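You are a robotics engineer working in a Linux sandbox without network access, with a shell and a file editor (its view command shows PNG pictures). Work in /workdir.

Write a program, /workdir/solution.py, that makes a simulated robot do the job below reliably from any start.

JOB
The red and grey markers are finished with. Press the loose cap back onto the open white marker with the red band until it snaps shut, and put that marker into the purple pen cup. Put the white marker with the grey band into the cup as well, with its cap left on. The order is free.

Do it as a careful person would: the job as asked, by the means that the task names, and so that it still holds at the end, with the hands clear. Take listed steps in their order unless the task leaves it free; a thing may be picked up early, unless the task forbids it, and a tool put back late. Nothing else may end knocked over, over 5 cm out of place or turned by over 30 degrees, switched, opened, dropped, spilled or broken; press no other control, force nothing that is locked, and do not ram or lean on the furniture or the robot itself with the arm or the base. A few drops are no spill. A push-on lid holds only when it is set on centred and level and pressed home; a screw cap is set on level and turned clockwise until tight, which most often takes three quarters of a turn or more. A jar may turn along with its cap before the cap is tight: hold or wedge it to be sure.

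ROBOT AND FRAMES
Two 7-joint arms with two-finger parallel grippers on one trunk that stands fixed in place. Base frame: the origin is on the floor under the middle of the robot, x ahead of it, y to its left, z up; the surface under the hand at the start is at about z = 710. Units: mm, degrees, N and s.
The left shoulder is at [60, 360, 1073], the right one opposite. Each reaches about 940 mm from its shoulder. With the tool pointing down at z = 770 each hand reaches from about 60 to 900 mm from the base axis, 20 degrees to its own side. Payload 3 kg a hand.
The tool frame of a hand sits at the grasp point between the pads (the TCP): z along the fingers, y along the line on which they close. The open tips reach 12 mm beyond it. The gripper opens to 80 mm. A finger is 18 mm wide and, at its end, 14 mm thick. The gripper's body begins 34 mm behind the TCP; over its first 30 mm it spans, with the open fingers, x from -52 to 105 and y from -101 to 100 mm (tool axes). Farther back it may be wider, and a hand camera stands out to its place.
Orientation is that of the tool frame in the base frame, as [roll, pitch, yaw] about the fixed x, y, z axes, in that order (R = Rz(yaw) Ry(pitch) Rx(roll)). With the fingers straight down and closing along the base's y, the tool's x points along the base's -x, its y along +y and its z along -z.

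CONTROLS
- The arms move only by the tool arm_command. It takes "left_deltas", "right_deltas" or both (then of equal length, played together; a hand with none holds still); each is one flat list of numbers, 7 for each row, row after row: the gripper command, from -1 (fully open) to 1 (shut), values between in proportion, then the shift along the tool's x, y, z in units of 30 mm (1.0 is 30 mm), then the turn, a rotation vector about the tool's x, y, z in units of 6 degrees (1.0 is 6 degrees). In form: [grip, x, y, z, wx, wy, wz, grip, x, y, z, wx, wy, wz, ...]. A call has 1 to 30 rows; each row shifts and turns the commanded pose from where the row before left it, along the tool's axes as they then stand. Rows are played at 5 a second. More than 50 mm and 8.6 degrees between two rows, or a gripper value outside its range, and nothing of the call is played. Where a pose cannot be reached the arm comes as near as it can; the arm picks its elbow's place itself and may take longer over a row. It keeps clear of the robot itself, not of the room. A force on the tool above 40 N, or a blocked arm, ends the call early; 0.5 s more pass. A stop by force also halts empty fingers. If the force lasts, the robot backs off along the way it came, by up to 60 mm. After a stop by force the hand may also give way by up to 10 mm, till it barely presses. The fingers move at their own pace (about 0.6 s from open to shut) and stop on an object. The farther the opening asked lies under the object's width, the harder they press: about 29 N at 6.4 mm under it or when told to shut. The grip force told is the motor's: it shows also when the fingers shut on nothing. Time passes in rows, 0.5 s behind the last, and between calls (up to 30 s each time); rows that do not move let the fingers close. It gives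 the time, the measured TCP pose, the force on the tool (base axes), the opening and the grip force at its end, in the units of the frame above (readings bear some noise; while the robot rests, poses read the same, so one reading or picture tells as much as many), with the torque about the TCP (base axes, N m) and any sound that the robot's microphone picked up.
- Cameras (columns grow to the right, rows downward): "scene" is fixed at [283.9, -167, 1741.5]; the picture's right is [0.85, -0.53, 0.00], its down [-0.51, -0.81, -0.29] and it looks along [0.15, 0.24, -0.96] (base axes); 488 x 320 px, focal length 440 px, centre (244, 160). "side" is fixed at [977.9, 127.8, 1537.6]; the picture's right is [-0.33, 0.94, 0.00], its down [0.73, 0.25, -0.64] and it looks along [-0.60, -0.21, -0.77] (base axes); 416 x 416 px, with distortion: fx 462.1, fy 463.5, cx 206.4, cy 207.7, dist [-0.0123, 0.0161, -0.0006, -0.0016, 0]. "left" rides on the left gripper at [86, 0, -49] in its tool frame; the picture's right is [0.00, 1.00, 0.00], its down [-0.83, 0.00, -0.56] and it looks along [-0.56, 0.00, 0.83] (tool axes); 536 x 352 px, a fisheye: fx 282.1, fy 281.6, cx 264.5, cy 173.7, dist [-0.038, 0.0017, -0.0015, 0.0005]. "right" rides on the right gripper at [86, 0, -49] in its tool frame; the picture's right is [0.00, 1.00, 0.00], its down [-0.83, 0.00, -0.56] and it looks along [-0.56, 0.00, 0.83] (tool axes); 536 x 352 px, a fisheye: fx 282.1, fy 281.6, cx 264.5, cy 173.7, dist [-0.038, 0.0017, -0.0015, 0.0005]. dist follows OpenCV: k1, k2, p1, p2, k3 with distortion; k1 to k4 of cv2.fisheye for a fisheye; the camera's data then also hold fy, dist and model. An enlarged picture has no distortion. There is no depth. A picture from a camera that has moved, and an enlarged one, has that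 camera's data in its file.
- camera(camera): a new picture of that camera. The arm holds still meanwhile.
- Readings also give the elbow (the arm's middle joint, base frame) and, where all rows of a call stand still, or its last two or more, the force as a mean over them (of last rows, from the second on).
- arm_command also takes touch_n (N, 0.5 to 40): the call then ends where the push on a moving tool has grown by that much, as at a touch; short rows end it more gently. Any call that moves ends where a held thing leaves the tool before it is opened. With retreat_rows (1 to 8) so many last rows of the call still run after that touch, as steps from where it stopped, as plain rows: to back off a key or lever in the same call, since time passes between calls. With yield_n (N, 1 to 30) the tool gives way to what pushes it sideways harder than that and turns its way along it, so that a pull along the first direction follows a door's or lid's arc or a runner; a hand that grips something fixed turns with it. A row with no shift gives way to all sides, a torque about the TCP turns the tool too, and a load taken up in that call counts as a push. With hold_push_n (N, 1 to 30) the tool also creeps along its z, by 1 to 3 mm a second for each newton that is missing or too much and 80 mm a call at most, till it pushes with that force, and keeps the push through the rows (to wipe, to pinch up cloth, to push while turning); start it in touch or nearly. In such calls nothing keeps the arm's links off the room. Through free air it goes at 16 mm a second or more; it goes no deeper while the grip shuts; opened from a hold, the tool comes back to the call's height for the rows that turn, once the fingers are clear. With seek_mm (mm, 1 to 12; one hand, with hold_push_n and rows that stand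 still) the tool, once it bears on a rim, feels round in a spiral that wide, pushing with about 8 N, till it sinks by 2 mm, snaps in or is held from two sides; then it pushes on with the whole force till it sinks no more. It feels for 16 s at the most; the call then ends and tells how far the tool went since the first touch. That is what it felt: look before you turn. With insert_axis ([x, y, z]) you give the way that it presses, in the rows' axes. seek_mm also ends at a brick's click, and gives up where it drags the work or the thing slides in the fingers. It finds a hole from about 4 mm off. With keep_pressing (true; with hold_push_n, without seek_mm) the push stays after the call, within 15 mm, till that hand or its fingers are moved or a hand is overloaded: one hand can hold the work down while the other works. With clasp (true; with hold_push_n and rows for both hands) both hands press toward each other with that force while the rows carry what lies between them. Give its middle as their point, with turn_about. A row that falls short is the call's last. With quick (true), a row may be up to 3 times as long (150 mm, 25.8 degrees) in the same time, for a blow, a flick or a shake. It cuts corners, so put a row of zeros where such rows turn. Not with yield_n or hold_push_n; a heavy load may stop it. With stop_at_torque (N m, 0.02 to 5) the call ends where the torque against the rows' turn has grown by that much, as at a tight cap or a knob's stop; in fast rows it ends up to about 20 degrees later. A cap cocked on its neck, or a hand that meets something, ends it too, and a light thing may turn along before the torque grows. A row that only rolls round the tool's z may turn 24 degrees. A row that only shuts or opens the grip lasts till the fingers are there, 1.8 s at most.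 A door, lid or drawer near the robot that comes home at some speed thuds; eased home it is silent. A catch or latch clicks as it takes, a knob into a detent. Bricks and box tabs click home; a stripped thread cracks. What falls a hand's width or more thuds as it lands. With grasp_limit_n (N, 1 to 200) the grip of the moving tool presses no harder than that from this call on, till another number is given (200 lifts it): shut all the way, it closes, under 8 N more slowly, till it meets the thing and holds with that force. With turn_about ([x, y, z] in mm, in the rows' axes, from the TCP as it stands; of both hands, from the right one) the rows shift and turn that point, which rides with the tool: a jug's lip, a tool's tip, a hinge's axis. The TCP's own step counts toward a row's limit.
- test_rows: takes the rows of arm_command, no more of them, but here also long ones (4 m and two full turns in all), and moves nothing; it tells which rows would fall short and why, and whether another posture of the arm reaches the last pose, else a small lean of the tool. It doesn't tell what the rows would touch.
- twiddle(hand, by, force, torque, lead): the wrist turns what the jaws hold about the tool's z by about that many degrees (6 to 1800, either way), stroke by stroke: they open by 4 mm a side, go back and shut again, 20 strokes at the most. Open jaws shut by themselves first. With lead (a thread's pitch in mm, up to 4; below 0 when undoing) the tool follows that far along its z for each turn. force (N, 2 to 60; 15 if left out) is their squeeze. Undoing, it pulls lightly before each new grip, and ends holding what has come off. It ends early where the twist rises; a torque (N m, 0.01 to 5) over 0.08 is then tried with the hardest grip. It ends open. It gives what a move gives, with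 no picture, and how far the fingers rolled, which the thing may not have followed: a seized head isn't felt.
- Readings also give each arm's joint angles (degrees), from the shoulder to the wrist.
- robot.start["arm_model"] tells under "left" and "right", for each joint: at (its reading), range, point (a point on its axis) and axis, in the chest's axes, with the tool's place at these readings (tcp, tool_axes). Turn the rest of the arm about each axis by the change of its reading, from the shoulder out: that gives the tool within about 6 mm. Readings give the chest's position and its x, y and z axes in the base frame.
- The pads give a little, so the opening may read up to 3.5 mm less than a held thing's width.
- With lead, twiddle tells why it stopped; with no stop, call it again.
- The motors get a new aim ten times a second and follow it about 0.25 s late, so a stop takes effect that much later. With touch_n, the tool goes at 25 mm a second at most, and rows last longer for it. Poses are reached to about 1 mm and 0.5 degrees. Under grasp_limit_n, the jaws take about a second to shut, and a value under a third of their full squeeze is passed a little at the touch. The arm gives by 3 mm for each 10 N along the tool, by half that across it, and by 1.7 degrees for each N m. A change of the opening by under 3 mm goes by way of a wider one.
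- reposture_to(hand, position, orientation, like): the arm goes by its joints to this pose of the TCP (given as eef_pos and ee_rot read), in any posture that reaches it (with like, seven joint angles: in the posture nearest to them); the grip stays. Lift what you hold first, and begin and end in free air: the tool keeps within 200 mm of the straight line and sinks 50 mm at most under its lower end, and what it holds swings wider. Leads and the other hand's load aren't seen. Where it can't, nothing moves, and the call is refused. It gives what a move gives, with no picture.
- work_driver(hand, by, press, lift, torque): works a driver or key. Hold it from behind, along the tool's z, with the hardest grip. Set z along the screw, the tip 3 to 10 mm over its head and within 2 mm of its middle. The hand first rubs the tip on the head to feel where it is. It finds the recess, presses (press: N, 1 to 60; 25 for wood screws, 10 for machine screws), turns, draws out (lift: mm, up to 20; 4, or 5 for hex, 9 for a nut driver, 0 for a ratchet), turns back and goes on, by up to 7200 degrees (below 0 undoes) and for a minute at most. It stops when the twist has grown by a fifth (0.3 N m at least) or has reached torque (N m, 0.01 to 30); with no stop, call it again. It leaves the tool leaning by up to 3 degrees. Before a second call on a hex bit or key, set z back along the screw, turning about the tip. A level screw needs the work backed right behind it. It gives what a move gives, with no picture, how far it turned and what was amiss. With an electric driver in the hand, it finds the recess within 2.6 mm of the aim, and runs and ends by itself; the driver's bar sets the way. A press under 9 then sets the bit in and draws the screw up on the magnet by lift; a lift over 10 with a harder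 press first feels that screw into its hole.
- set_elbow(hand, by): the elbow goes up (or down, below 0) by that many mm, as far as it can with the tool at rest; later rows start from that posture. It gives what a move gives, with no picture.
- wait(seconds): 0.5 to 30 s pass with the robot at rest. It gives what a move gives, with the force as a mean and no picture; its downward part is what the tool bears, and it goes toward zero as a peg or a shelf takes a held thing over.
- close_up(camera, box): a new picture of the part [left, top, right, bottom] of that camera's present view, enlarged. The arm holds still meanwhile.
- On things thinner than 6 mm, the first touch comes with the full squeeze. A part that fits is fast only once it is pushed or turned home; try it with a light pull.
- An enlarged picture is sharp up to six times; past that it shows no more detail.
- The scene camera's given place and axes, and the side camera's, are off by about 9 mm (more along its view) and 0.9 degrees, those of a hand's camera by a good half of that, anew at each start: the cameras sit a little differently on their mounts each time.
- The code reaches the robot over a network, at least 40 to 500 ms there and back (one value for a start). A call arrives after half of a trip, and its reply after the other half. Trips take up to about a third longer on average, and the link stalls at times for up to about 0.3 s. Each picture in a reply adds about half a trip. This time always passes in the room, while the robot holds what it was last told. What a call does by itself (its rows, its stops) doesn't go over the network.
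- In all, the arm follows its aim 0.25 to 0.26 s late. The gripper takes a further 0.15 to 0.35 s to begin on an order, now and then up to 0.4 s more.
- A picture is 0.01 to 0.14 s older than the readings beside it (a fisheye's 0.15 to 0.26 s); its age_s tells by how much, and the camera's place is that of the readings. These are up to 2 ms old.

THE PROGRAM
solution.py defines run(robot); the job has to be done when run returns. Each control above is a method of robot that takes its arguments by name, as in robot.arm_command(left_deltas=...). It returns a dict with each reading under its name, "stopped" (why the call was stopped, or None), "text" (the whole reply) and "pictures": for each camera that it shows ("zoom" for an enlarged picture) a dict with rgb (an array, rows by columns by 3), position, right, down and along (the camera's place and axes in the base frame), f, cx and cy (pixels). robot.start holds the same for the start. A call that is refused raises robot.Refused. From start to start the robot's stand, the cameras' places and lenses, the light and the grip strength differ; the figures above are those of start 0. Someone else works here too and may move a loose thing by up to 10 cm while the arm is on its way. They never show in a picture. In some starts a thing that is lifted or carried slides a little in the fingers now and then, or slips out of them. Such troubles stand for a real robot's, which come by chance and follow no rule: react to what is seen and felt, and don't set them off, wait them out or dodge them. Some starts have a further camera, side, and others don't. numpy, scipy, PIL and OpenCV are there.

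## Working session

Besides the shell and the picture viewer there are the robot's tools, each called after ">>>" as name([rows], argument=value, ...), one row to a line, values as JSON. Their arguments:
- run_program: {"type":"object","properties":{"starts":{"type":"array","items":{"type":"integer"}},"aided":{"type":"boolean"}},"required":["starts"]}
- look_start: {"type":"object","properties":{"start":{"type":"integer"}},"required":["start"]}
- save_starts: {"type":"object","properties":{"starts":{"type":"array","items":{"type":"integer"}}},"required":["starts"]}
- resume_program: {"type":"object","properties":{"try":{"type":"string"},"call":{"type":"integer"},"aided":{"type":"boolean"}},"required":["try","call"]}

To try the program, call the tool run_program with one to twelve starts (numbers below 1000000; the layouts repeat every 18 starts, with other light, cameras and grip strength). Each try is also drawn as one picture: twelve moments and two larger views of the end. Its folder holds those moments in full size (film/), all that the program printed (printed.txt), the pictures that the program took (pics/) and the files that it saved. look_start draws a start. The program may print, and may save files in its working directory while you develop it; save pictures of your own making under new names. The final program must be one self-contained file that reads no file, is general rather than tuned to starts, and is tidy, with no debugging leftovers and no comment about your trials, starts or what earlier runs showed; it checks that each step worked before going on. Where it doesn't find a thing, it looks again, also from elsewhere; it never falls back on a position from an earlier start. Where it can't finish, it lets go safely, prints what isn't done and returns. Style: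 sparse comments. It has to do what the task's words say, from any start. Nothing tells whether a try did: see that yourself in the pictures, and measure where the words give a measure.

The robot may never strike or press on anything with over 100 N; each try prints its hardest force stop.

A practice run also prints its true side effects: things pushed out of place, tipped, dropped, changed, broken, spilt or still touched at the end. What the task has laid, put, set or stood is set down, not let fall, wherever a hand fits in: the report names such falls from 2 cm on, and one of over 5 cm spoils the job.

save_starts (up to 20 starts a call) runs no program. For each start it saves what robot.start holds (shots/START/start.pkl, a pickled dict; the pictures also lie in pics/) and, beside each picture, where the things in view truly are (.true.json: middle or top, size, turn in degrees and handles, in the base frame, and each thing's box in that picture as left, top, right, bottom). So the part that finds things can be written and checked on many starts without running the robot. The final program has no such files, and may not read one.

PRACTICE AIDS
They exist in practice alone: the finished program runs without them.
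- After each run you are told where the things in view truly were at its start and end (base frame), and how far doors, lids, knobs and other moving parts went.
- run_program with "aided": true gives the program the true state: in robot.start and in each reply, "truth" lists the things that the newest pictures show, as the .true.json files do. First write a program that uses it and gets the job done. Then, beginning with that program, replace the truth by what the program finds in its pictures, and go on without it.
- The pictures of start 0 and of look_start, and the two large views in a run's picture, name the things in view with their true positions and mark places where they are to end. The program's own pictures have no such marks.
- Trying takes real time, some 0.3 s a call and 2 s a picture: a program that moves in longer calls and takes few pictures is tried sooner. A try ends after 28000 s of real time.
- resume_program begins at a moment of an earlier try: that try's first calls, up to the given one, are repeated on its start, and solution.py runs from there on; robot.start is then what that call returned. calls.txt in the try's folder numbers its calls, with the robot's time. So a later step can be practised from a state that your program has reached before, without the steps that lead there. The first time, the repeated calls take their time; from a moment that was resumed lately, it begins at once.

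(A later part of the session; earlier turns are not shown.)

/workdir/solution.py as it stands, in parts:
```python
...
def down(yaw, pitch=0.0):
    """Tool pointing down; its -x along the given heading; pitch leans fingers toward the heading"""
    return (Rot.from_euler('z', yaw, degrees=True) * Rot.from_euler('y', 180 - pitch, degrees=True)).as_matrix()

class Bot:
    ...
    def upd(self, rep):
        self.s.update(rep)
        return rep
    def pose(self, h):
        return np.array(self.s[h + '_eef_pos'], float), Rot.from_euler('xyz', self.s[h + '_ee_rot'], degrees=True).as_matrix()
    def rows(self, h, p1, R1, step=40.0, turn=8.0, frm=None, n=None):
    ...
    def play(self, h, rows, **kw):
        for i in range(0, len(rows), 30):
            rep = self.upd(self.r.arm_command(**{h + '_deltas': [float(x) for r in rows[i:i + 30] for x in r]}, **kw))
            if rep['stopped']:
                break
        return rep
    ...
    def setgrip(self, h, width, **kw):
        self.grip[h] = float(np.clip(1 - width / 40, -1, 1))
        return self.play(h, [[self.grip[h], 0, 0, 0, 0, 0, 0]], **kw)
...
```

View /workdir/v/m.png

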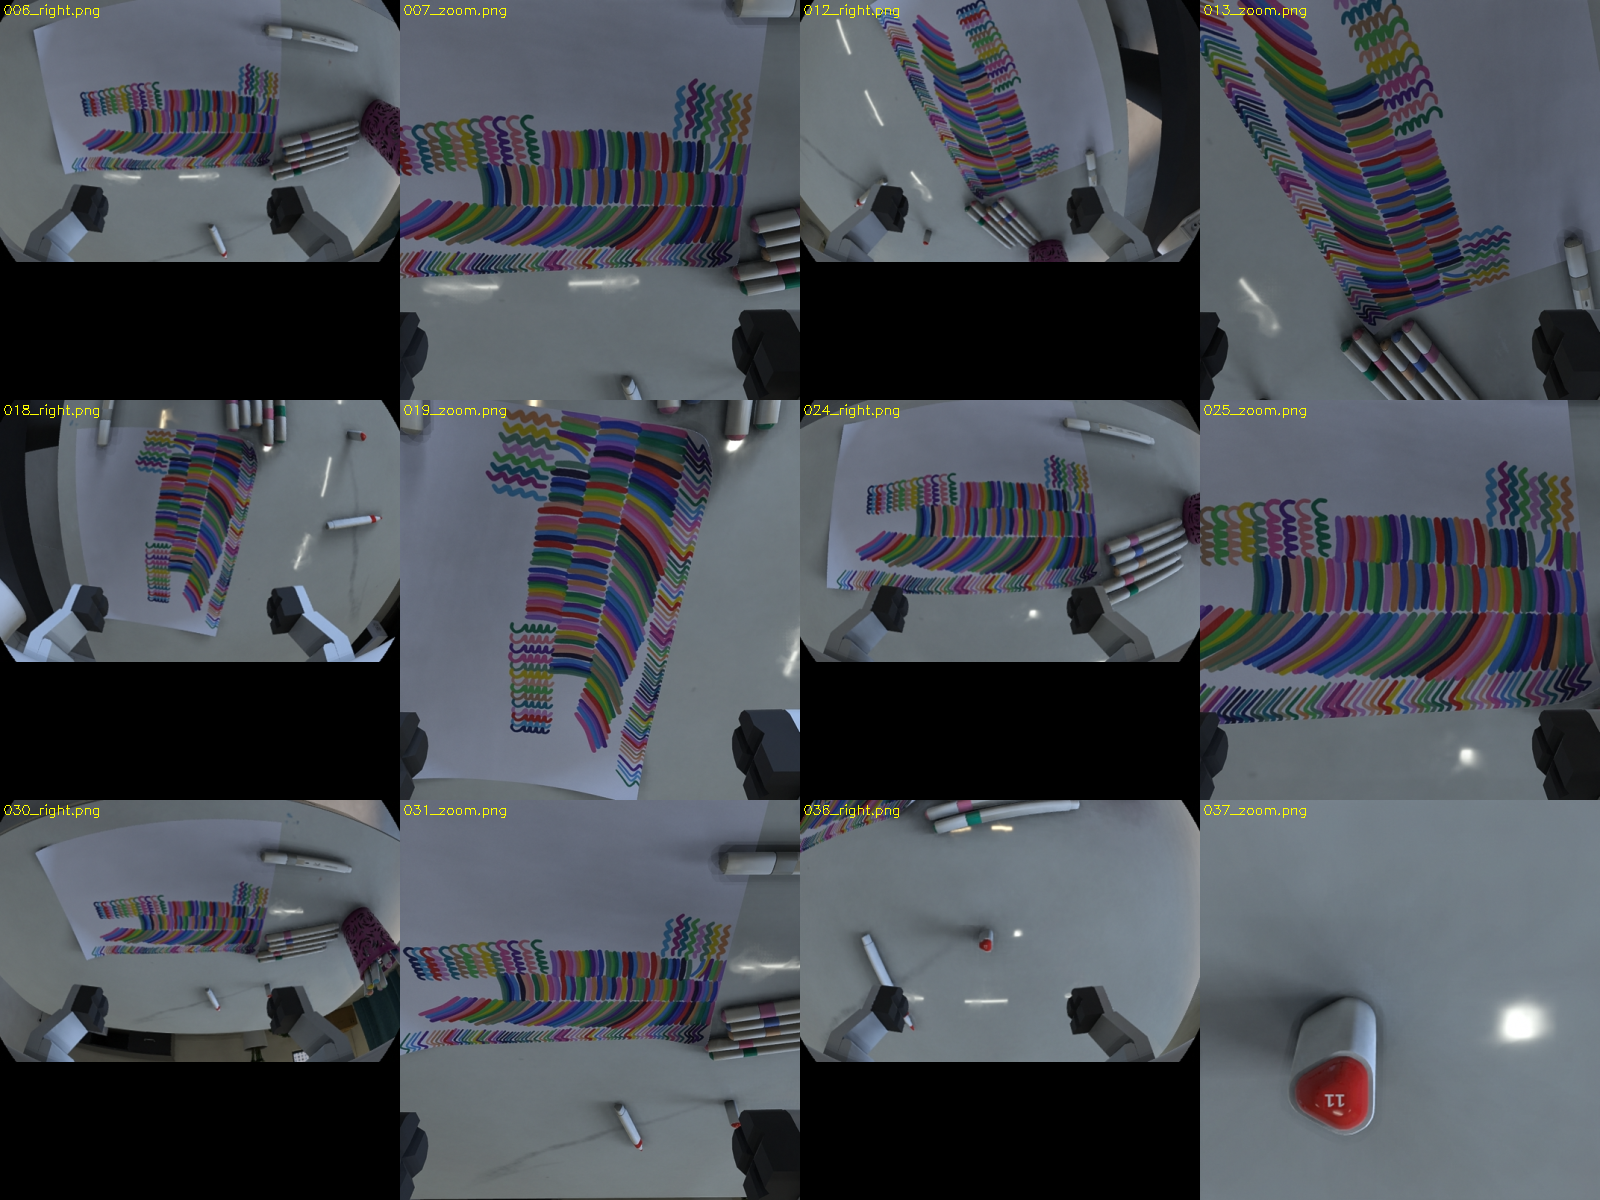

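View /workdir/v/m2.png

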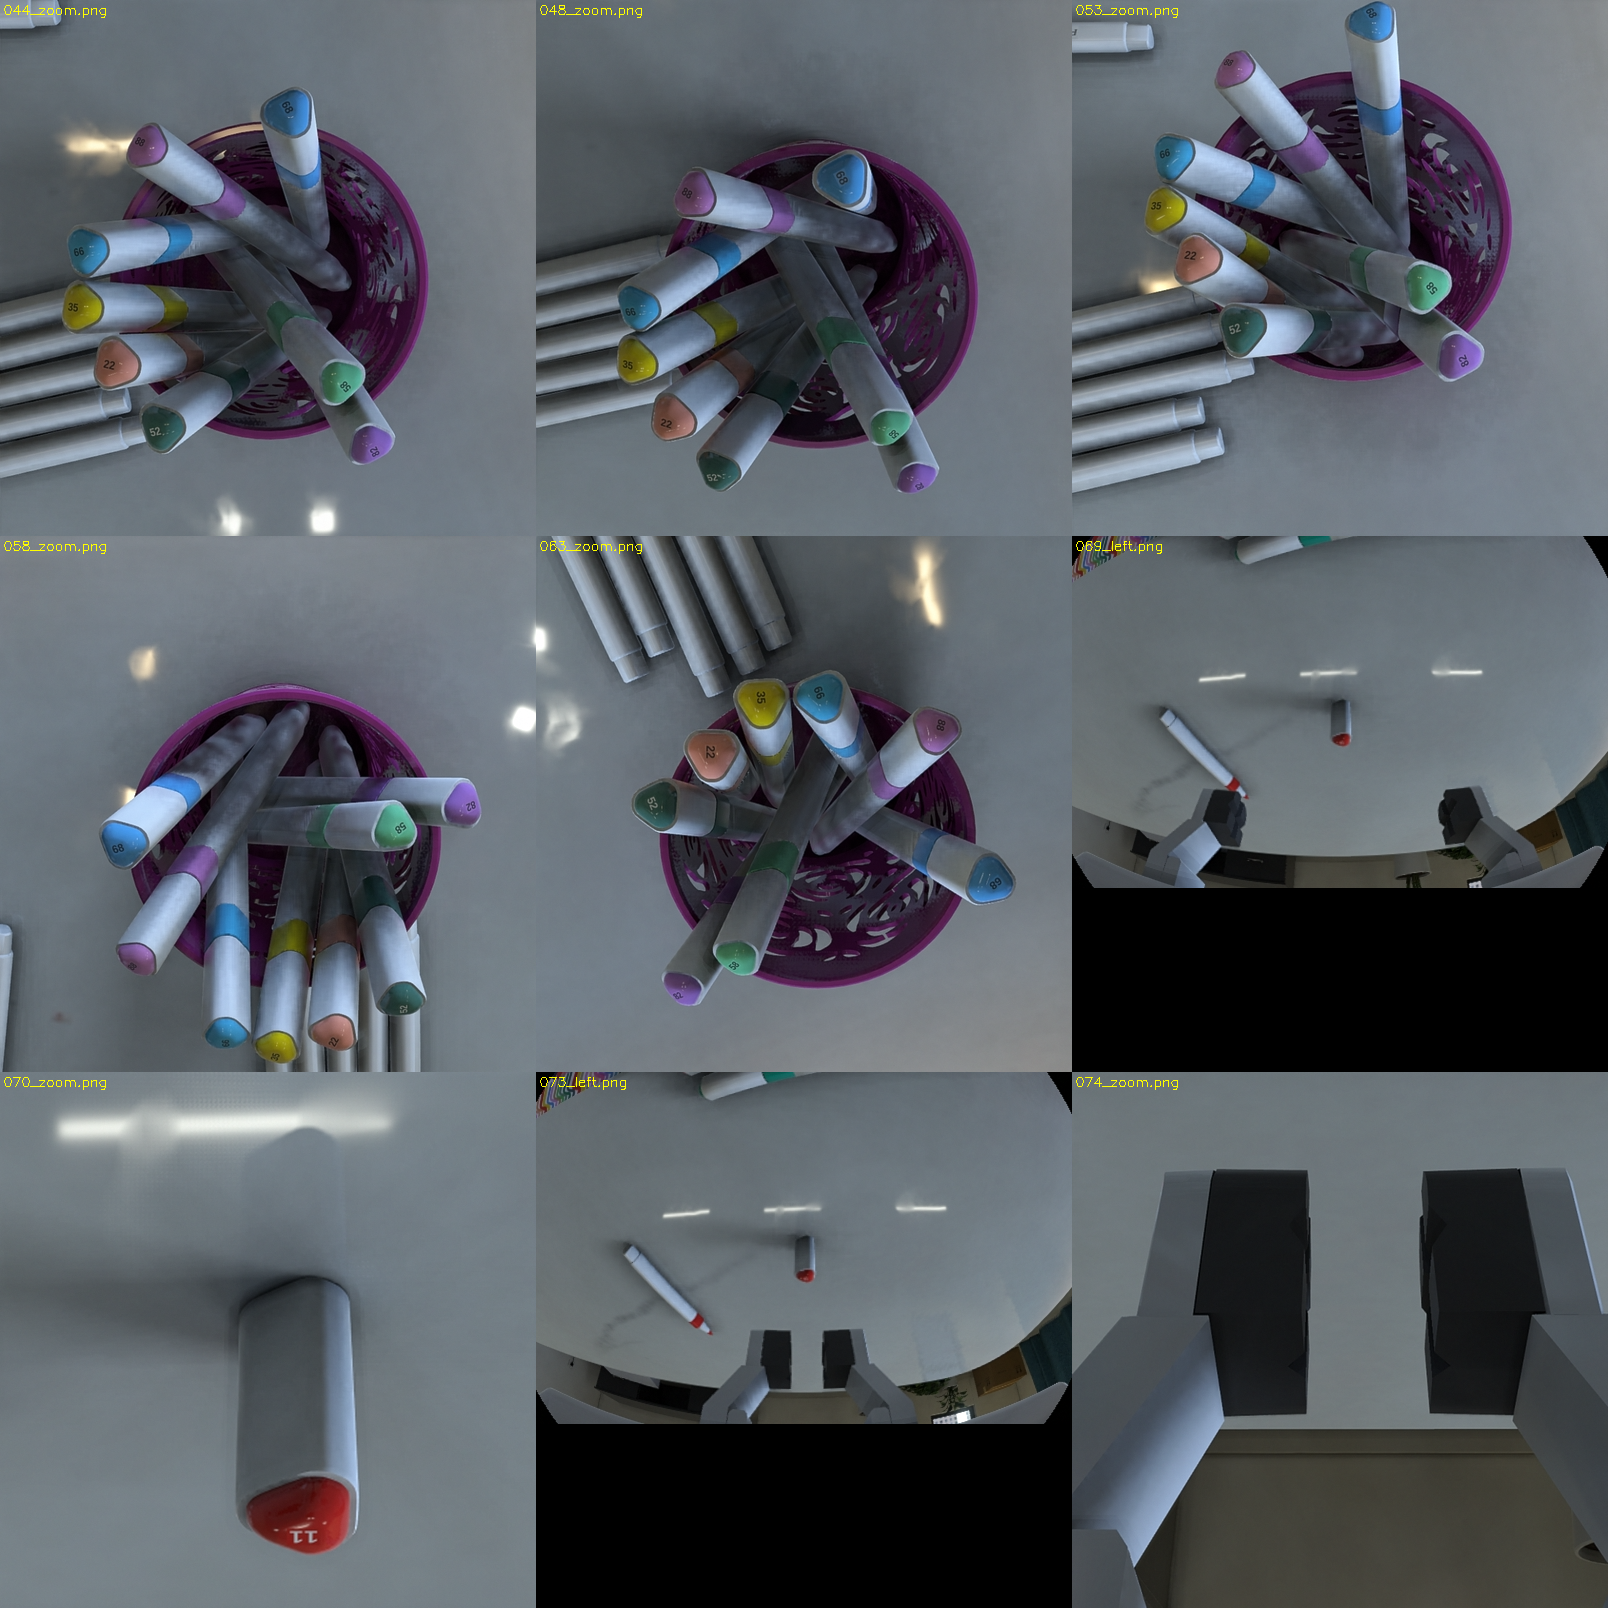

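```bash
cd /workdir; cat > dev/p3.py <<'E'
def run(robot):
    b = Bot(robot)
    h = 'left'
    cmd = b.pose(h)
    def go(p, R, **kw):
        nonlocal cmd
        p = np.array(p, float)
        rep = b.play(h, b.rows(h, p, R, frm=cmd), **kw)
        cmd = (p, R)
        q, Q = b.pose(h)
        print(p, 'err', np.round(q - p, 2), np.round(np.degrees(Rot.from_matrix(Q @ R.T).as_rotvec()), 2), b.s[h + '_force'], rep['stopped'])
    for p, R in [([560, 420, 1030], down(0)), ([470, 161, 920], down(0, -34)), ([430, 161, 930], down(-80, -20)), ([430, 161, 930], down(80, -20)), ([560, 100, 950], down(0)), ([590, 30, 800], down(0, 10)), ([600, 100, 800], down(0))]:
        go(p, R)
    for i in range(4): go([600, 100, 800], down(0))
    for i in range(1, 7): go([600 + 0.5 * i, 100, 800], down(0))
    for i in range(1, 7): go([603 - 0.5 * i, 100, 800], down(0))
    for i in range(1, 7): go([600, 100 + 0.5 * i, 800], down(0))
    for i in range(1, 7): go([600, 103 - 0.5 * i, 800], down(0))
    for i in range(1, 7): go([600, 100, 800 - 5 * i], down(0))
    b.setgrip(h, 0)
    go([600, 100, 735], down(0))
    go([600, 100, 715], down(0), touch_n=3)
    print(b.s['text'])
    print(b.upd(robot.wait(seconds=1))['text'])
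    b.play(h, [[1, 0, 0, -1, 0, 0, 0]])
    print(b.pose(h)[0])
    print(robot.test_rows(left_deltas=[1, 0, 0, -3, 0, 0, 0, 1, -30, 0, 0, 0, 0, 0]))
E
cat dev/base.py dev/p3.py > solution.py
cat > dev/cal0.py <<'E'
import pickle, numpy as np, cv2, time
from scipy.spatial.transform import Rotation as Rot
from scipy.optimize import least_squares
S=[s for s in pickle.load(open('runs/003_start0/shots.pkl','rb')) if s['tag']=='calz']
for s in S:
    p,R=s['tool']; C=np.array([s['right'],s['down'],s['along']]).T
    print(R.T@(s['position']-p), np.round(R.T@C,4).ravel(), s['f'])
sift=cv2.SIFT_create(1500, contrastThreshold=0.02)
F=[]
for s in S:
    g=cv2.cvtColor(s['rgb'],cv2.COLOR_RGB2GRAY)
    k,d=sift.detectAndCompute(g,None); F.append((np.array([q.pt for q in k]),d)); print(len(k))
def rays(s,uv): 
    d=np.c_[(uv[:,0]-s['cx'])/s['f'],(uv[:,1]-s['cy'])/s['f'],np.ones(len(uv))]; return d/np.linalg.norm(d,axis=1)[:,None]
def cam(s,x):
    C=np.array([s['right'],s['down'],s['along']]).T
    return s['position']+C@x[:3], C@Rot.from_rotvec(x[3:6]).as_matrix()
def ground(s,uv,x,z=710):
    c,C=cam(s,x); d=rays(s,uv)@C.T; return c+d*((z-c[2])/d[:,2])[:,None]
M=[]
for i in range(len(S)):
    for j in range(i):
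        m=cv2.BFMatcher().knnMatch(F[i][1],F[j][1],k=2)
        m=np.array([(a.queryIdx,a.trainIdx) for a,b in m if a.distance<0.75*b.distance])
        a,b=F[i][0][m[:,0]],F[j][0][m[:,1]]
        dd=ground(S[i],a,np.zeros(6))-ground(S[j],b,np.zeros(6))
        ok=np.linalg.norm(dd-np.median(dd,0),axis=1)<4
        print(i,j,len(m),ok.sum(),np.median(dd,0))
        M.append((i,j,a[ok],b[ok]))
def res(x,off,fs=False):
    r=[]
    for i,j,a,b in M:
        k=1+x[6] if fs else 1
        ci,Ci=cam(S[i],x); cj,Cj=cam(S[j],x)
        di=(rays(S[i],a+off)*[1,1,k])@Ci.T; dj=(rays(S[j],b+off)*[1,1,k])@Cj.T
        n=np.cross(di,dj); n/=np.linalg.norm(n,axis=1)[:,None]
        r.append(n@(ci-cj))
    return r
for off in (0,0.5):
  for fs in (0,1):
    o=least_squares(lambda x:np.concatenate(res(x,off,fs)),np.zeros(7),loss='soft_l1',f_scale=0.2,x_scale=[5,5,5,.01,.01,.01,.01])
    print(off,np.round(o.x[:3],2),np.round(np.degrees(o.x[3:6]),3),o.x[6],o.cost,[ (round(np.median(r),2),round(np.std(r),2)) for r in res(o.x,off,fs)])
    print(np.round(np.median(ground(S[0],M[0][3],o.x),0),1))
    Z=[]
    for i,j,a,b in M:
        ci,Ci=cam(S[i],o.x); cj,Cj=cam(S[j],o.x)
        di=rays(S[i],a+off)@Ci.T; dj=rays(S[j],b+off)@Cj.T
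        n=np.cross(di,dj); t=np.einsum('ij,ij->i',np.cross(cj-ci,dj),n)/(n*n).sum(1)
        Z.append(np.percentile((ci+di*t[:,None])[:,2],[20,50]).round(1))
    print(Z)
E
python3 dev/cal0.py
```

```text
[ 86.1166424    0.5534559  -49.63222329] [-1.000e-04 -8.265e-01 -5.630e-01  1.000e+00  8.000e-04 -1.500e-03
  1.600e-03 -5.630e-01  8.265e-01] 484.3
[ 85.30309167  -0.09557354 -49.24137912] [-8.000e-04 -8.270e-01 -5.621e-01  1.000e+00 -1.000e-04 -1.200e-03
  9.000e-04 -5.622e-01  8.270e-01] 484.3
[ 86.22993588   0.51230618 -48.93746724] [ 3.000e-04 -8.262e-01 -5.634e-01  1.000e+00  1.000e-04  5.000e-04
 -5.000e-04 -5.634e-01  8.262e-01] 484.3
[ 85.83113332   0.3        -49.27693733] [-1.100e-03 -8.273e-01 -5.618e-01  1.000e+00 -1.000e-03 -5.000e-04
 -1.000e-04 -5.618e-01  8.273e-01] 484.3
[ 85.6882599    0.31383703 -49.36804251] [ 3.000e-04 -8.268e-01 -5.624e-01  1.000e+00  5.000e-04 -4.000e-04
  5.000e-04 -5.624e-01  8.268e-01] 484.3
1213
1206
1253
1500
934
1 0 575 495 [12.33899834 -1.74234007  0.        ]
2 0 506 437 [-1.15767914 13.61896743  0.        ]
2 1 423 350 [-13.41584635  15.68664728   0.        ]
3 0 601 498 [0.75994584 1.0073706  0.        ]
3 1 626 538 [-11.38045068   2.28257383   0.        ]
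3 2 632 508 [  2.05939187 -11.80521917   0.        ]
4 0 410 365 [-1.5900665  -1.01555496  0.        ]
4 1 282 230 [-13.77374338   1.42002301   0.        ]
4 2 247 218 [ -0.26112588 -14.84491485   0.        ]
4 3 288 207 [-2.00159885 -2.24048997  0.        ]
0 [3.66 3.44 6.59] [-0.793  0.883 -0.055] 0.0 63.907328509635576 [(np.float64(-0.22), np.float64(0.24)), (np.float64(0.21), np.float64(0.27)), (np.float64(0.01), np.float64(0.26)), (np.float64(0.03), np.float64(0.23)), (np.float64(0.03), np.float64(0.26)), (np.float64(0.03), np.float64(0.2)), (np.float64(-0.08), np.float64(0.25)), (np.float64(-0.04), np.float64(0.33)), (np.float64(-0.09), np.float64(0.32)), (np.float64(-0.02), np.float64(0.2))]
[ 427.7 -141.3  710. ]
[array([710.1, 710.5]), array([710.1, 710.3]), array([710.5, 710.6]), array([709.9, 710.2]), array([710.6, 710.7]), array([710.3, 710.5]), array([711. , 711.3]), array([710.3, 710.8]), array([710.4, 710.6]), array([710.3, 710.7])]
0 [3.65 3.24 6.36] [-0.838  0.873 -0.065] 0.008137568434259496 62.339508390431206 [(np.float64(-0.2), np.float64(0.23)), (np.float64(0.18), np.float64(0.26)), (np.float64(0.02), np.float64(0.26)), (np.float64(0.05), np.float64(0.22)), (np.float64(0.03), np.float64(0.26)), (np.float64(0.03), np.float64(0.19)), (np.float64(-0.07), np.float64(0.25)), (np.float64(-0.01), np.float64(0.33)), (np.float64(-0.14), np.float64(0.32)), (np.float64(-0.01), np.float64(0.2))]
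[ 427.7 -141.3  710. ]
[array([710.1, 710.5]), array([710.1, 710.3]), array([710.4, 710.6]), array([710. , 710.2]), array([710.7, 710.9]), array([710.2, 710.4]), array([711.1, 711.5]), array([710.3, 710.8]), array([710.4, 710.6]), array([710.4, 710.8])]
0.5 [3.66 3.35 6.48] [-0.76   0.826 -0.06 ] 0.0 63.04461847392596 [(np.float64(-0.21), np.float64(0.24)), (np.float64(0.19), np.float64(0.26)), (np.float64(0.02), np.float64(0.26)), (np.float64(0.04), np.float64(0.23)), (np.float64(0.03), np.float64(0.26)), (np.float64(0.03), np.float64(0.2)), (np.float64(-0.07), np.float64(0.25)), (np.float64(-0.03), np.float64(0.33)), (np.float64(-0.11), np.float64(0.32)), (np.float64(-0.01), np.float64(0.2))]
[ 427.5 -141.5  710. ]
[array([710.2, 710.5]), array([710.1, 710.3]), array([710.5, 710.6]), array([710. , 710.2]), array([710.6, 710.8]), array([710.4, 710.5]), array([711.1, 711.4]), array([710.4, 710.8]), array([710.4, 710.6]), array([710.4, 710.7])]
0.5 [3.66 3.19 6.29] [-0.796  0.817 -0.067] 0.006485529187650341 62.0397047130276 [(np.float64(-0.19), np.float64(0.23)), (np.float64(0.17), np.float64(0.26)), (np.float64(0.03), np.float64(0.27)), (np.float64(0.05), np.float64(0.22)), (np.float64(0.04), np.float64(0.26)), (np.float64(0.03), np.float64(0.19)), (np.float64(-0.07), np.float64(0.25)), (np.float64(-0.0), np.float64(0.33)), (np.float64(-0.16), np.float64(0.33)), (np.float64(-0.01), np.float64(0.2))]
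[ 427.5 -141.6  710. ]
[array([710.2, 710.5]), array([710.1, 710.3]), array([710.5, 710.6]), array([710. , 710.3]), array([710.7, 710.9]), array([710.3, 710.4]), array([711.1, 711.5]), array([710.4, 710.9]), array([710.4, 710.7]), array([710.4, 710.8])]
```

>>> run_program(starts=[0], aided=true)

```text
start 0: the program ran to its end; ended at 60 s after 47 calls; force stops 1, the hardest at 40 N; side effects: none; picture: runs/004_start0/film.png
truly, at the start (base frame, mm): red marker middle [681.0, -81.0, 716.0], turned -127.0 degrees; pen cup middle [432.0, 161.0, 759.0], turned -90.0 degrees; grey marker middle [330.0, 16.0, 716.0], turned -92.0 degrees; lilac marker cap middle [465.0, 181.0, 820.0], turned -154.0 degrees; mint green marker cap middle [451.0, 173.0, 823.0], turned -139.0 degrees; pine green marker cap middle [463.0, 140.0, 826.0], turned 106.0 degrees; salmon marker cap middle [451.0, 130.0, 829.0], turned 79.0 degrees; light blue marker cap middle [397.0, 167.0, 831.0], turned 27.0 degrees; yellow marker cap middle [438.0, 122.0, 825.0], turned 84.0 degrees; turquoise marker cap middle [423.0, 124.0, 825.0], turned 101.0 degrees; orchid pink marker cap middle [403.0, 137.0, 819.0], turned 62.0 degrees; pine green marker middle [456.0, 159.0, 775.0], turned 106.0 degrees; lilac marker middle [443.0, 168.0, 772.0], turned -154.0 degrees; salmon marker middle [455.0, 144.0, 777.0], turned 79.0 degrees; light blue marker middle [407.0, 173.0, 777.0], turned 27.0 degrees; mint green marker middle [435.0, 157.0, 774.0], turned -139.0 degrees
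truly, at the end (base frame, mm): red marker middle [681.0, -81.0, 716.0], turned -127.0 degrees; pen cup middle [432.0, 161.0, 759.0], turned -90.0 degrees; grey marker middle [330.0, 16.0, 716.0], turned -92.0 degrees; red marker cap middle [620.0, 29.0, 725.0], turned -90.0 degrees; emerald green marker middle [505.0, 50.0, 716.0], turned 101.0 degrees; rose pink marker middle [492.0, 43.0, 716.0], turned 103.0 degrees; emerald green marker cap middle [517.0, -3.0, 716.0], turned 103.0 degrees; peach marker middle [475.0, 61.0, 716.0], turned 101.0 degrees; cornflower blue marker middle [462.0, 56.0, 716.0], turned 23.0 degrees; peach marker cap middle [486.0, 8.0, 716.0], turned 103.0 degrees; rose pink marker cap middle [503.0, -11.0, 716.0], turned 101.0 degrees; salmon marker middle [455.0, 144.0, 777.0], turned 79.0 degrees; pine green marker middle [456.0, 159.0, 775.0], turned 106.0 degrees; pine green marker cap middle [463.0, 140.0, 826.0], turned 106.0 degrees; mauve marker middle [450.0, 49.0, 716.0], turned 166.0 degrees; cornflower blue marker cap middle [474.0, 2.0, 716.0], turned 31.0 degrees
row 2 (row 2: the arm is stretched; short by 679.0 mm and 0.0 degrees; no clear posture reaches the last pose from here)', 'truth': [{'name': 'red marker', 'centre': [681.0, -81.0, 716.0], 'size': [12.0, 13.0, 128.0], 'yaw': -127.0, 'tilt': 90, 'foot_top_z': [710.0, 722.0]}, {'name': 'pen cup', 'centre': [432.0, 161.0, 759.0], 'size': [86.0, 86.0, 98.0], 'yaw': -90.0, 'tilt': 0, 'foot_top_z': [710.0, 808.0]}, {'name': 'grey marker', 'centre': [330.0, 16.0, 716.0], 'size': [12.0, 13.0, 128.0], 'yaw': -92.0, 'tilt': 90, 'foot_top_z': [710.0, 722.0]}, {'name': 'red marker cap', 'centre': [620.0, 29.0, 725.0], 'size': [12.0, 13.0, 30.0], 'yaw': -90.0, 'tilt': 0, 'foot_top_z':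 [710.0, 740.0]}, {'name': 'emerald green marker', 'centre': [505.0, 50.0, 716.0], 'size': [12.0, 13.0, 128.0], 'yaw': 101.0, 'tilt': 90, 'foot_top_z': [710.0, 722.0]}, {'name': 'rose pink marker', 'centre': [492.0, 43.0, 716.0], 'size': [12.0, 13.0, 128.0], 'yaw': 103.0, 'tilt': 90, 'foot_top_z': [710.0, 722.0]}, {'name': 'emerald green marker cap', 'centre': [517.0, -3.0, 716.0], 'size': [12.0, 13.0, 30.0], 'yaw': 103.0, 'tilt': 90, 'foot_top_z': [710.0, 722.0]}, {'name': 'peach marker', 'centre': [475.0, 61.0, 716.0], 'size': [12.0, 13.0, 128.0], 'yaw': 101.0, 'tilt': 90, 'foot_top_z': [710.0, 722.0]}, {'name': 'cornflower blue marker', 'centre': [462.0, 56.0, 716.0], 'size': [12.0, 13.0, 128.0], 'yaw': 23.0, 'tilt': 90, 'foot_top_z': [710.0, 722.0]}, {'name': 'peach marker cap', 'centre': [486.0, 8.0, 716.0], 'size': [12.0, 13.0, 30.0], 'yaw': 103.0, 'tilt': 90, 'foot_top_z': [710.0, 722.0]}, {'name': 'rose pink marker cap', 'centre': [503.0, -11.0, 716.0], 'size': [12.0, 13.0, 30.0], 'yaw': 101.0, 'tilt': 90, 'foot_top_z': [710.0, 722.0]}, {'name': 'salmon marker', 'centre': [455.0, 144.0, 777.0], 'size': [12.0, 13.0, 128.0], 'yaw': 79.0, 'tilt': 16, 'foot_top_z': [714.0, 840.0]}, {'name': 'pine green marker', 'centre': [456.0, 159.0, 775.0], 'size': [12.0, 13.0, 128.0], 'yaw': 106.0, 'tilt': 21, 'foot_top_z': [714.0, 837.0]}, {'name': 'pine green marker cap', 'centre': [463.0, 140.0, 826.0], 'size': [12.0, 13.0, 30.0], 'yaw': 106.0, 'tilt': 21, 'foot_top_z': [810.0, 843.0]}, {'name': 'mauve marker', 'centre': [450.0, 49.0, 716.0], 'size': [12.0, 13.0, 128.0], 'yaw': 166.0, 'tilt': 90, 'foot_top_z': [710.0, 722.0]}, {'name': 'cornflower blue marker cap', 'centre': [474.0, 2.0, 716.0], 'size': [12.0, 13.0, 30.0], 'yaw': 31.0, 'tilt': 90, 'foot_top_z': [710.0, 722.0]}],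 'pictures': {}}
```

```bash
cd /workdir; cut -c1-600 runs/004_start0/printed.txt | grep -v "^right"
```

```text
[ 560.  420. 1030.] err [ 0.2  1.1 -0.3] [-0.1  0.1  0. ] [0.7, -0.3, 0.2] None
[470. 161. 920.] err [-1.6 -0.1  0.7] [0.25 0.1  0.13] [-0.2, 0.0, 0.2] None
[430. 161. 930.] err [ 0.4 -0.1 -0.3] [ 0.39  0.07 -0.1 ] [-0.6, -0.1, -0.4] None
[430. 161. 930.] err [ 0.7 -0.5  0. ] [0.13 0.17 0.23] [0.5, 0.4, 0.1] None
[560. 100. 950.] err [-0.9 -1.9 -0.4] [0.1 0.1 0.2] [0.3, 0.4, -0.3] None
[590.  30. 800.] err [-1.  -2.1 -1.4] [ 0.  -0.   0.2] [-0.5, -0.2, 0.3] None
[600. 100. 800.] err [ 1.2 -0.9 -0.1] [-0.1  0.  -0. ] [-0.1, 0.9, -0.1] None
[600. 100. 800.] err [ 1.2 -1.  -0.1] [-0.  0. -0.] [-0.5, 0.9, -0.4] None
[600. 100. 800.] err [ 1.2 -1.  -0.1] [-0.  0. -0.] [0.7, 1.5, 0.4] None
[600. 100. 800.] err [ 1.2 -1.  -0.1] [-0.  0. -0.] [-0.1, -0.4, 0.0] None
[600. 100. 800.] err [ 1.2 -1.  -0.1] [-0.  0. -0.] [-0.1, 0.3, 0.7] None
[600.5 100.  800. ] err [ 0.7 -1.  -0.1] [-0.  0. -0.] [-0.1, 0.6, -0.1] None
[601. 100. 800.] err [ 0.2 -1.  -0.1] [-0.  0. -0.] [1.0, 0.2, 0.1] None
[601.5 100.  800. ] err [-0.3 -1.  -0.1] [-0.  0. -0.] [-0.8, -0.1, 0.2] None
[602. 100. 800.] err [ 0.1 -1.5 -0.2] [-0.  0. -0.] [0.7, -1.0, 0.2] None
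[602.5 100.  800. ] err [-0.3 -1.5 -0.1] [-0.  0. -0.] [0.5, 0.3, 0.3] None
[603. 100. 800.] err [-0.4 -0.4 -0.2] [-0.  0. -0.] [-0.3, 0.1, 0.4] None
[602.5 100.  800. ] err [ 0.1 -0.4 -0.2] [-0.  0. -0.] [0.2, -0.2, -0.3] None
[602. 100. 800.] err [ 0.6 -0.5 -0.2] [-0.  0. -0.] [-0.1, 0.0, -0.5] None
[601.5 100.  800. ] err [ 1.1 -0.4 -0.2] [-0.  0. -0.] [-0.2, -0.6, -0.4] None
[601. 100. 800.] err [ 0.6 -1.   0.7] [-0.  -0.1 -0. ] [0.1, 0.1, -0.6] None
[600.5 100.  800. ] err [0.6 0.2 0.2] [-0.  0. -0.] [-0.6, 0.0, -0.8] None
[600. 100. 800.] err [0.9 0.2 0.1] [-0.  0. -0.] [-0.3, 0.4, -0.9] None
[600.  100.5 800. ] err [ 1.  -0.3  0.1] [-0.  0. -0.] [-0.6, 0.6, -0.1] None
[600. 101. 800.] err [ 0.  -0.5  0.1] [-0.  0. -0.] [0.3, 0.3, -0.3] None
[600.  101.5 800. ] err [-0.2  0.5  0.2] [-0.  0. -0.] [0.6, -0.2, 0.3] None
[600. 102. 800.] err [-0.3 -0.1  0.2] [-0.  0. -0.] [-0.5, 0.9, -0.1] None
[600.  102.5 800. ] err [0.1 0.2 0.1] [-0.  0. -0.] [-0.7, 0.3, -1.2] None
[600. 103. 800.] err [ 0.  -0.4  0.1] [-0.  0. -0.] [-0.2, -0.4, -0.9] None
[600.  102.5 800. ] err [0.  0.1 0.1] [-0.  0. -0.] [-0.4, -0.2, -0.7] None
[600. 102. 800.] err [0.  0.6 0.1] [-0.  0. -0.] [0.0, -0.2, -0.4] None
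[600.  101.5 800. ] err [-0.6  0.   0.3] [-0.  0. -0.] [0.6, -0.5, -0.2] None
[600. 101. 800.] err [-0.5  0.6  0.3] [-0.  0. -0.] [-0.5, -0.2, -0.1] None
[600.  100.5 800. ] err [0.4 0.4 0. ] [-0.  0. -0.] [-0.5, 0.7, 0.3] None
[600. 100. 800.] err [ 1.   0.5 -1.3] [-0.  0. -0.] [0.3, 0.6, -0.5] None
[600. 100. 795.] err [ 0.2 -0.6  0.7] [-0.  0. -0.] [1.6, 0.8, 1.5] None
[600. 100. 790.] err [ 0.7 -0.2  0.7] [-0.  0. -0.] [0.8, -0.7, 0.4] None
[600. 100. 785.] err [ 0.6  0.  -0.2] [-0.  0. -0.] [-0.7, 0.1, -0.7] None
[600. 100. 780.] err [ 0.7 -0.2  0.5] [-0.  0. -0.] [-0.2, 0.4, -0.1] None
[600. 100. 775.] err [ 0.8 -0.2  0.1] [-0.  0. -0.] [0.7, 0.0, -0.1] None
[600. 100. 770.] err [ 0.8 -0.4 -0.4] [-0.  0. -0.] [-0.6, -0.5, 0.6] None
[600. 100. 735.] err [ 2.3 -2.9 -1.2] [-0.  0. -0.] [-0.3, -0.9, 0.6] None
[600. 100. 715.] err [ 1.6 -2.8  7.6] [-0.  0. -0.] [0.0, -0.6, 0.0] stopped in row 1 (left hand): the force on the tool passed its limit at 40 N (the readings are from after the stop); the commanded pose is now the measured one
time: 57.2
left_eef_pos: [601.6, 97.2, 722.6]
left_ee_rot: [-180.0, 0.0, 180.0]
left_force: [0.0, -0.6, 0.0]
left_ft_torque: [-0.03, 0.02, -0.03]
left_width: 0.0
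left_gripper_force: 20.2
left_joint angles: [15.6, 44.5, 9.4, 111.0, -15.2, 25.6, 36.1]
left_elbow: [326.2, 271.9, 1239.2]
left joints allow a turn about the tool's z of: [270.0, -130.0]
chest position: [-0.1, -0.1, 1073.0]
chest axes: [[1.0, 0.0, 0.0], [0.0, 1.0, 0.0], [0.0, 0.0, 1.0]]
stops so far: 1, the hardest at 40 N
stopped in row 1 (left hand): the force on the tool passed its limit at 40 N (the readings are from after the stop); the commanded pose is now the measured one
time: 59.0
left_eef_pos: [601.7, 97.2, 722.9]
left_ee_rot: [-180.0, 0.0, 180.0]
left_force: [0.2, -0.6, -1.2]
left_mean force: [-0.16, -0.09, -0.14]
left_ft_torque: [0.01, -0.02, 0.03]
left_width: 0.0
left_gripper_force: 0.1
left_joint angles: [15.6, 44.5, 9.4, 111.0, -15.2, 25.6, 36.1]
left_elbow: [326.2, 271.9, 1239.2]
chest position: [-0.1, -0.1, 1073.0]
chest axes: [[1.0, 0.0, 0.0], [0.0, 1.0, 0.0], [0.0, 0.0, 1.0]]
stops so far: 1, the hardest at 40 N
[602.5  97.2 752.3]
{'stopped': None, 'text': 'left hand would fall short: row 2 (row 2: the arm is stretched; short by 679.0 mm and 0.0 degrees; no clear posture reaches the last pose from here)', 'left hand would fall short': 'row 2 (row 2: the arm is stretched; short by 679.0 mm and 0.0 degrees; no clear posture reaches the last pose from here)', 'truth': [{'name': 'red marker', 'centre': [681.0, -81.0, 716.0], 'size': [12.0, 13.0, 128.0], 'yaw': -127.0, 'tilt': 90, 'foot_top_z': [710.0, 722.0]}, {'name': 'pen cup', 'centre': [432.0, 161.0, 759.0], 'size': [86.0, 86.0, 98.0], 'yaw': -90.0, 'tilt': 0, 'foot_top
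```

```bash
cd /workdir; cat > dev/geo.py <<'E'
import pickle, numpy as np, cv2
from scipy.spatial.transform import Rotation as Rot
X=np.array([3.66,3.44,6.59,*np.radians([-0.793,0.883,-0.055])])
def proj(s,P,x=X):
    C=np.array([s['right'],s['down'],s['along']]).T
    c=s['position']+C@x[:3]; C=C@Rot.from_rotvec(x[3:6]).as_matrix()
    q=(P-c)@C
    if s.get('model')=='fisheye':
        r=np.hypot(q[...,0],q[...,1]); th=np.arctan2(r,q[...,2]); k=s['dist']
        d=th*(1+k[0]*th**2+k[1]*th**4+k[2]*th**6+k[3]*th**8)/np.maximum(r,1e-9)
        return np.stack([s['cx']+s['f']*q[...,0]*d,s['cy']+s['fy']*q[...,1]*d],-1)
    return np.stack([s['cx']+s['f']*q[...,0]/q[...,2],s['cy']+s['f']*q[...,1]/q[...,2]],-1)
def ortho(s,c,head,L,W,k):
    u=np.array([np.cos(np.radians(head)),np.sin(np.radians(head)),0]); v=np.array([u[1],-u[0],0])
    a,b=np.meshgrid(np.arange(-L*k,L*k)/k,np.arange(-W*k,W*k)/k)
    uv=proj(s,np.array(c)+a[...,None]*u+b[...,None]*v).astype(np.float32)
    im=cv2.remap(s['rgb'],uv[...,0],uv[...,1],cv2.INTER_CUBIC)[:,:,::-1].copy()
    for t in range(-L,L,5):
        cv2.line(im,(int((t+L)*k),0),(int((t+L)*k),25 if t%10==0 else 12),(0,255,255),1)
        if t%10==0: cv2.putText(im,str(t),(int((t+L)*k),38),0,.4,(0,255,255))
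    for t in range(-W,W,5): cv2.line(im,(0,int((t+W)*k)),(25 if t else 50,int((t+W)*k)),(0,255,255),1)
    return im
S=pickle.load(open('runs/002_start0/shots.pkl','rb'))
cv2.imwrite('v/m.png',np.vstack([ortho(S[4],[681,-81,716],16,80,15,10),ortho(S[5],[681,-81,716],16,80,15,10),ortho(S[10],[330,16,716],-89,80,15,10)]))
E
python3 dev/geo.py
```

```text
(no output)
```

View /workdir/v/m.png

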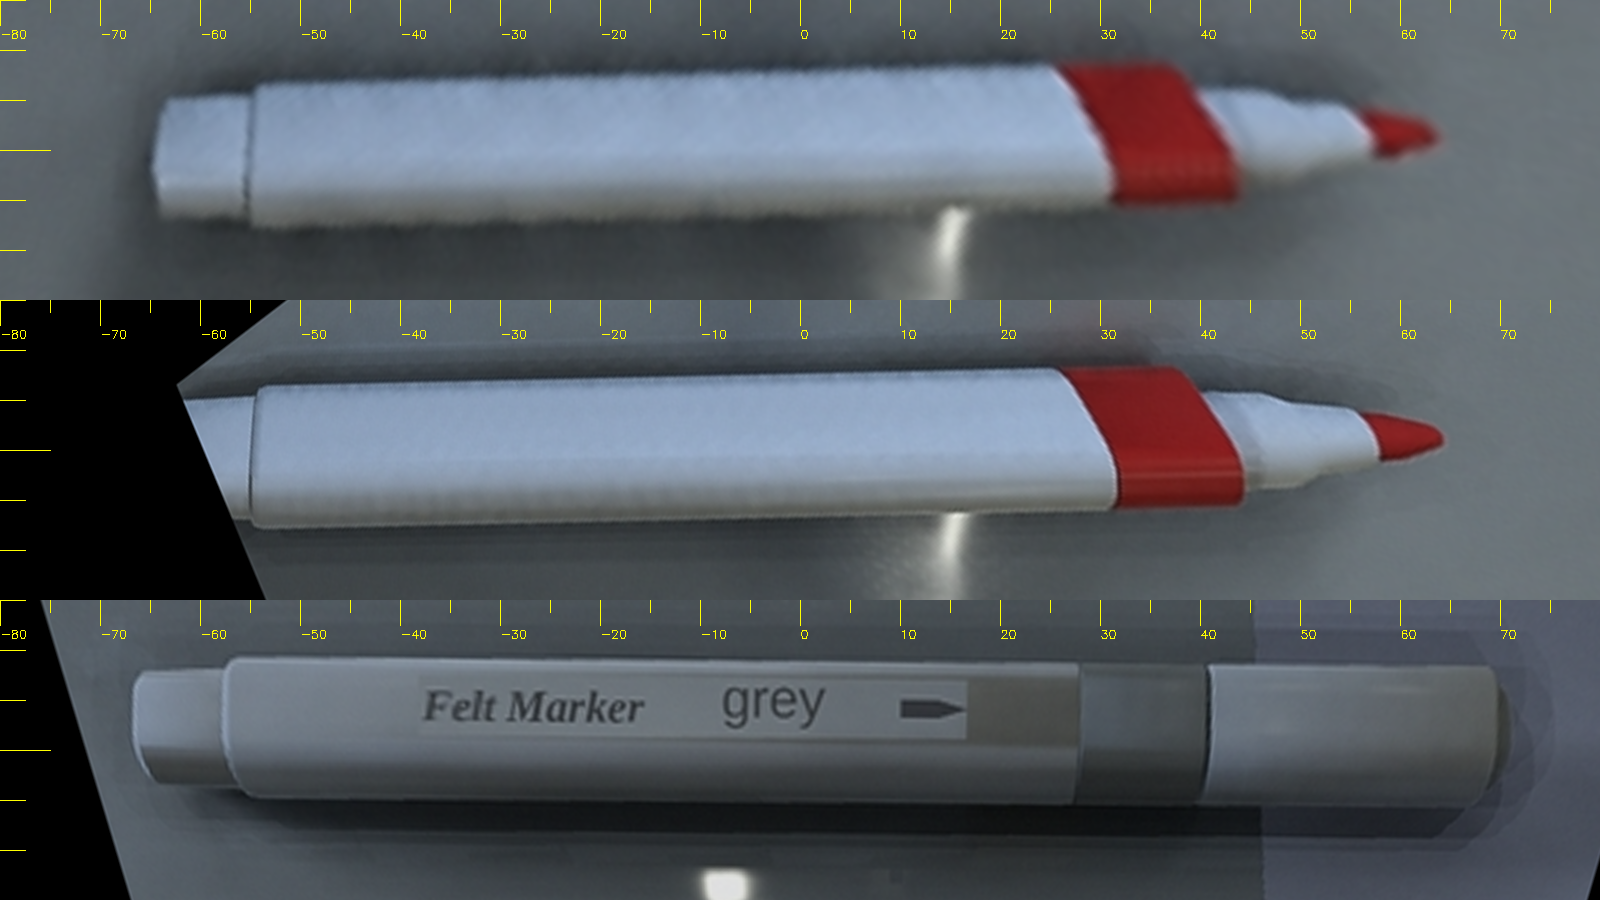

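```bash
cd /workdir; cat > dev/base.py <<'E'
import numpy as np
import cv2, pickle
from scipy.spatial.transform import Rotation as Rot

def unit(v):
    v = np.asarray(v, float)
    return v / np.linalg.norm(v)

def down(yaw, pitch=0.0):
    return (Rot.from_euler('z', yaw, degrees=True) * Rot.from_euler('y', 180 - pitch, degrees=True)).as_matrix()

def frame(z, x):
    z = unit(z); x = unit(x - z * (z @ x))
    return np.column_stack([x, np.cross(z, x), z])

class Bot:
    def __init__(self, robot):
        self.r = robot
        self.s = dict(robot.start)
        self.grip = {'left': -1.0, 'right': -1.0}
        self.cmd = {h: self.pose(h) for h in self.grip}
        self.shots = []
    def upd(self, rep):
        self.s.update(rep)
        return rep
    def pose(self, h):
        return np.array(self.s[h + '_eef_pos'], float), Rot.from_euler('xyz', self.s[h + '_ee_rot'], degrees=True).as_matrix()
    def rows(self, h, p1, R1, step=40.0, turn=8.0, ease=True):
        p0, R0 = self.cmd[h]
        rv = Rot.from_matrix(R0.T @ R1).as_rotvec()
        need = max(np.linalg.norm(p1 - p0) / step, np.degrees(np.linalg.norm(rv)) / turn)
        n = max(1, int(np.ceil(need)))
        w = np.ones(n)
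        if ease: w = np.r_[0.5, w, 0.5, 0.15]
        w /= w.sum(); t = np.r_[0, np.cumsum(w)]
        out = []
        for i in range(len(w)):
            R = R0 @ Rot.from_rotvec(rv * t[i]).as_matrix()
            out.append([self.grip[h], *(R.T @ (p1 - p0) * w[i] / 30), *(np.degrees(rv) * w[i] / 6)])
        return out
    def play(self, h, rows, **kw):
        for i in range(0, len(rows), 30):
            rep = self.upd(self.r.arm_command(**{h + '_deltas': [float(x) for r in rows[i:i + 30] for x in r]}, **kw))
            if rep['stopped']:
                print('STOP', rep['stopped'])
                self.cmd[h] = self.pose(h)
                break
        extra = [l for l in rep['text'].split('\n') if not l.startswith(('left_', 'right_', 'time', 'chest', 'left joints', 'right joints', 'stops so', 'stopped'))]
        if extra: print('TEXT', extra)
        return rep
    def move(self, h, p, R=None, step=40.0, turn=8.0, fine=0, ease=True, **kw):
        p = np.array(p, float)
        if R is None: R = self.cmd[h][1]
        rows = self.rows(h, p, R, step, turn, ease)
        self.cmd[h] = (p, R)
        rep = self.play(h, rows, **kw)
        for i in range(fine):
            e = p - self.pose(h)[0]
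            if np.linalg.norm(e) < 0.7 or rep['stopped']: break
            t = self.cmd[h][0] + 0.7 * e
            rows = self.rows(h, t, R)
            self.cmd[h] = (t, R)
            rep = self.play(h, rows, **kw)
        q, Q = self.pose(h)
        print('move', h, np.round(p, 1), 'err', np.round(q - p, 1), round(np.degrees(Rot.from_matrix(Q.T @ R).magnitude()), 2), self.s[h + '_joint angles'], 'w', self.s[h + '_width'], self.s[h + '_gripper_force'], 'F', self.s[h + '_force'], 't', self.s['time'])
        return rep
    def setgrip(self, h, width, **kw):
        self.grip[h] = float(np.clip(1 - width / 40, -1, 1))
        rep = self.play(h, [[self.grip[h], 0, 0, 0, 0, 0, 0]], **kw)
        print('grip', h, self.s[h + '_width'], self.s[h + '_gripper_force'], self.s[h + '_force'], self.s['time'])
    def snap(self, c, tag='', box=None):
        rep = self.upd(self.r.close_up(camera=c, box=box) if box else self.r.camera(camera=c))
        p = dict(rep['pictures']['zoom' if box else c]); p['tag'] = tag; p['cam'] = c; p['truth'] = rep.get('truth')
        p['poses'] = {h: self.pose(h) for h in self.grip}
        self.shots.append(p)
        pickle.dump(self.shots, open('shots.pkl', 'wb'))
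        print('snap', c, tag, [(t['name'], t['centre'], t['tilt']) for t in rep.get('truth', []) if 'red' in t['name']])
        return p
E
cat > dev/p4.py <<'E'
def run(robot):
    b = Bot(robot)
    L, Rr = 'left', 'right'
    hd = 17.3; d = np.array([np.cos(np.radians(hd)), np.sin(np.radians(hd)), 0])
    m = np.array([681, -80.5, 716.])
    b.setgrip(Rr, 35); b.setgrip(L, 35)
    b.move(Rr, m + [0, 0, 60], down(hd))
    b.move(Rr, m + [0, 0, 8], step=10, fine=2)
    b.setgrip(Rr, 0)
    inR = b.pose(Rr)[1].T @ (m - b.pose(Rr)[0]); inR[1] = 0
    b.snap(Rr, 'grasped')
    b.move(Rr, m + [0, 0, 100], step=20)
    b.snap(Rr, 'lifted')
    u = unit([0, 1, 1.0])
    M = np.array([620, -120, 830.])
    RR = down(90, 45)
    b.move(Rr, M - RR @ inR, RR, fine=2)
    c = np.array([620, 29, 740.])
    b.move(L, [620, 250, 900], down(0))
    b.move(L, c + [0, 0, 40], down(0))
    b.move(L, c + [0, 0, -7], step=10, fine=2)
    b.setgrip(L, 0)
    inL = b.pose(L)[1].T @ (c - [0, 0, 30] - b.pose(L)[0]); inL[1] = 0
    print(inR, inL)
    b.snap(L, 'cap', [204, 215, 324, 335])
    b.move(L, c + [0, 0, 160], step=20)
    RL = frame(-u, np.array([-1., 0, 0]))
    p, R = b.pose(Rr); M = p + R @ inR; u = -R[:, 0]
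    RL = frame(-u, np.array([-1., 0, 0]))
    b.move(L, M + u * 100 - RL @ inL, RL)
    b.snap(L, 'pre'); b.snap(Rr, 'pre'); b.snap('scene', 'pre'); b.snap('side', 'pre')
    b.move(L, M + u * 68 - RL @ inL, RL, step=10, fine=3)
    b.snap(L, 'near', [164, 135, 364, 335]); b.snap(Rr, 'near', [204, 232, 324, 352])
    for s in list(range(64, 48, -4)) + list(range(48, 26, -1)):
        b.move(L, M + u * s - RL @ inL, RL, step=1, ease=False)
        f = b.upd(robot.wait(seconds=0.5))
        pl, Rl = b.pose(L); pr, Rq = b.pose(Rr)
        F = Rl.T @ f['left_mean force']
        print('   s', s, 'rel', np.round(Rl.T @ (pr + Rq @ inR - pl - Rl @ inL), 1), 'F', np.round(F, 1), np.round(Rl.T @ f['right_mean force'], 1))
        if s in (44, 40): b.snap(L, 'in', [164, 135, 364, 335])
        if F[2] < -28: break
    b.snap(L, 'in', [164, 135, 364, 335])
    b.move(L, M + u * 40 - RL @ inL, RL, step=2)
    b.setgrip(Rr, 40)
    b.move(Rr, b.cmd[Rr][0] - b.cmd[Rr][1][:, 2] * 80)
    b.snap(L, 'held')
E
cat dev/base.py dev/p4.py > solution.py
```

```text
(no output)
```

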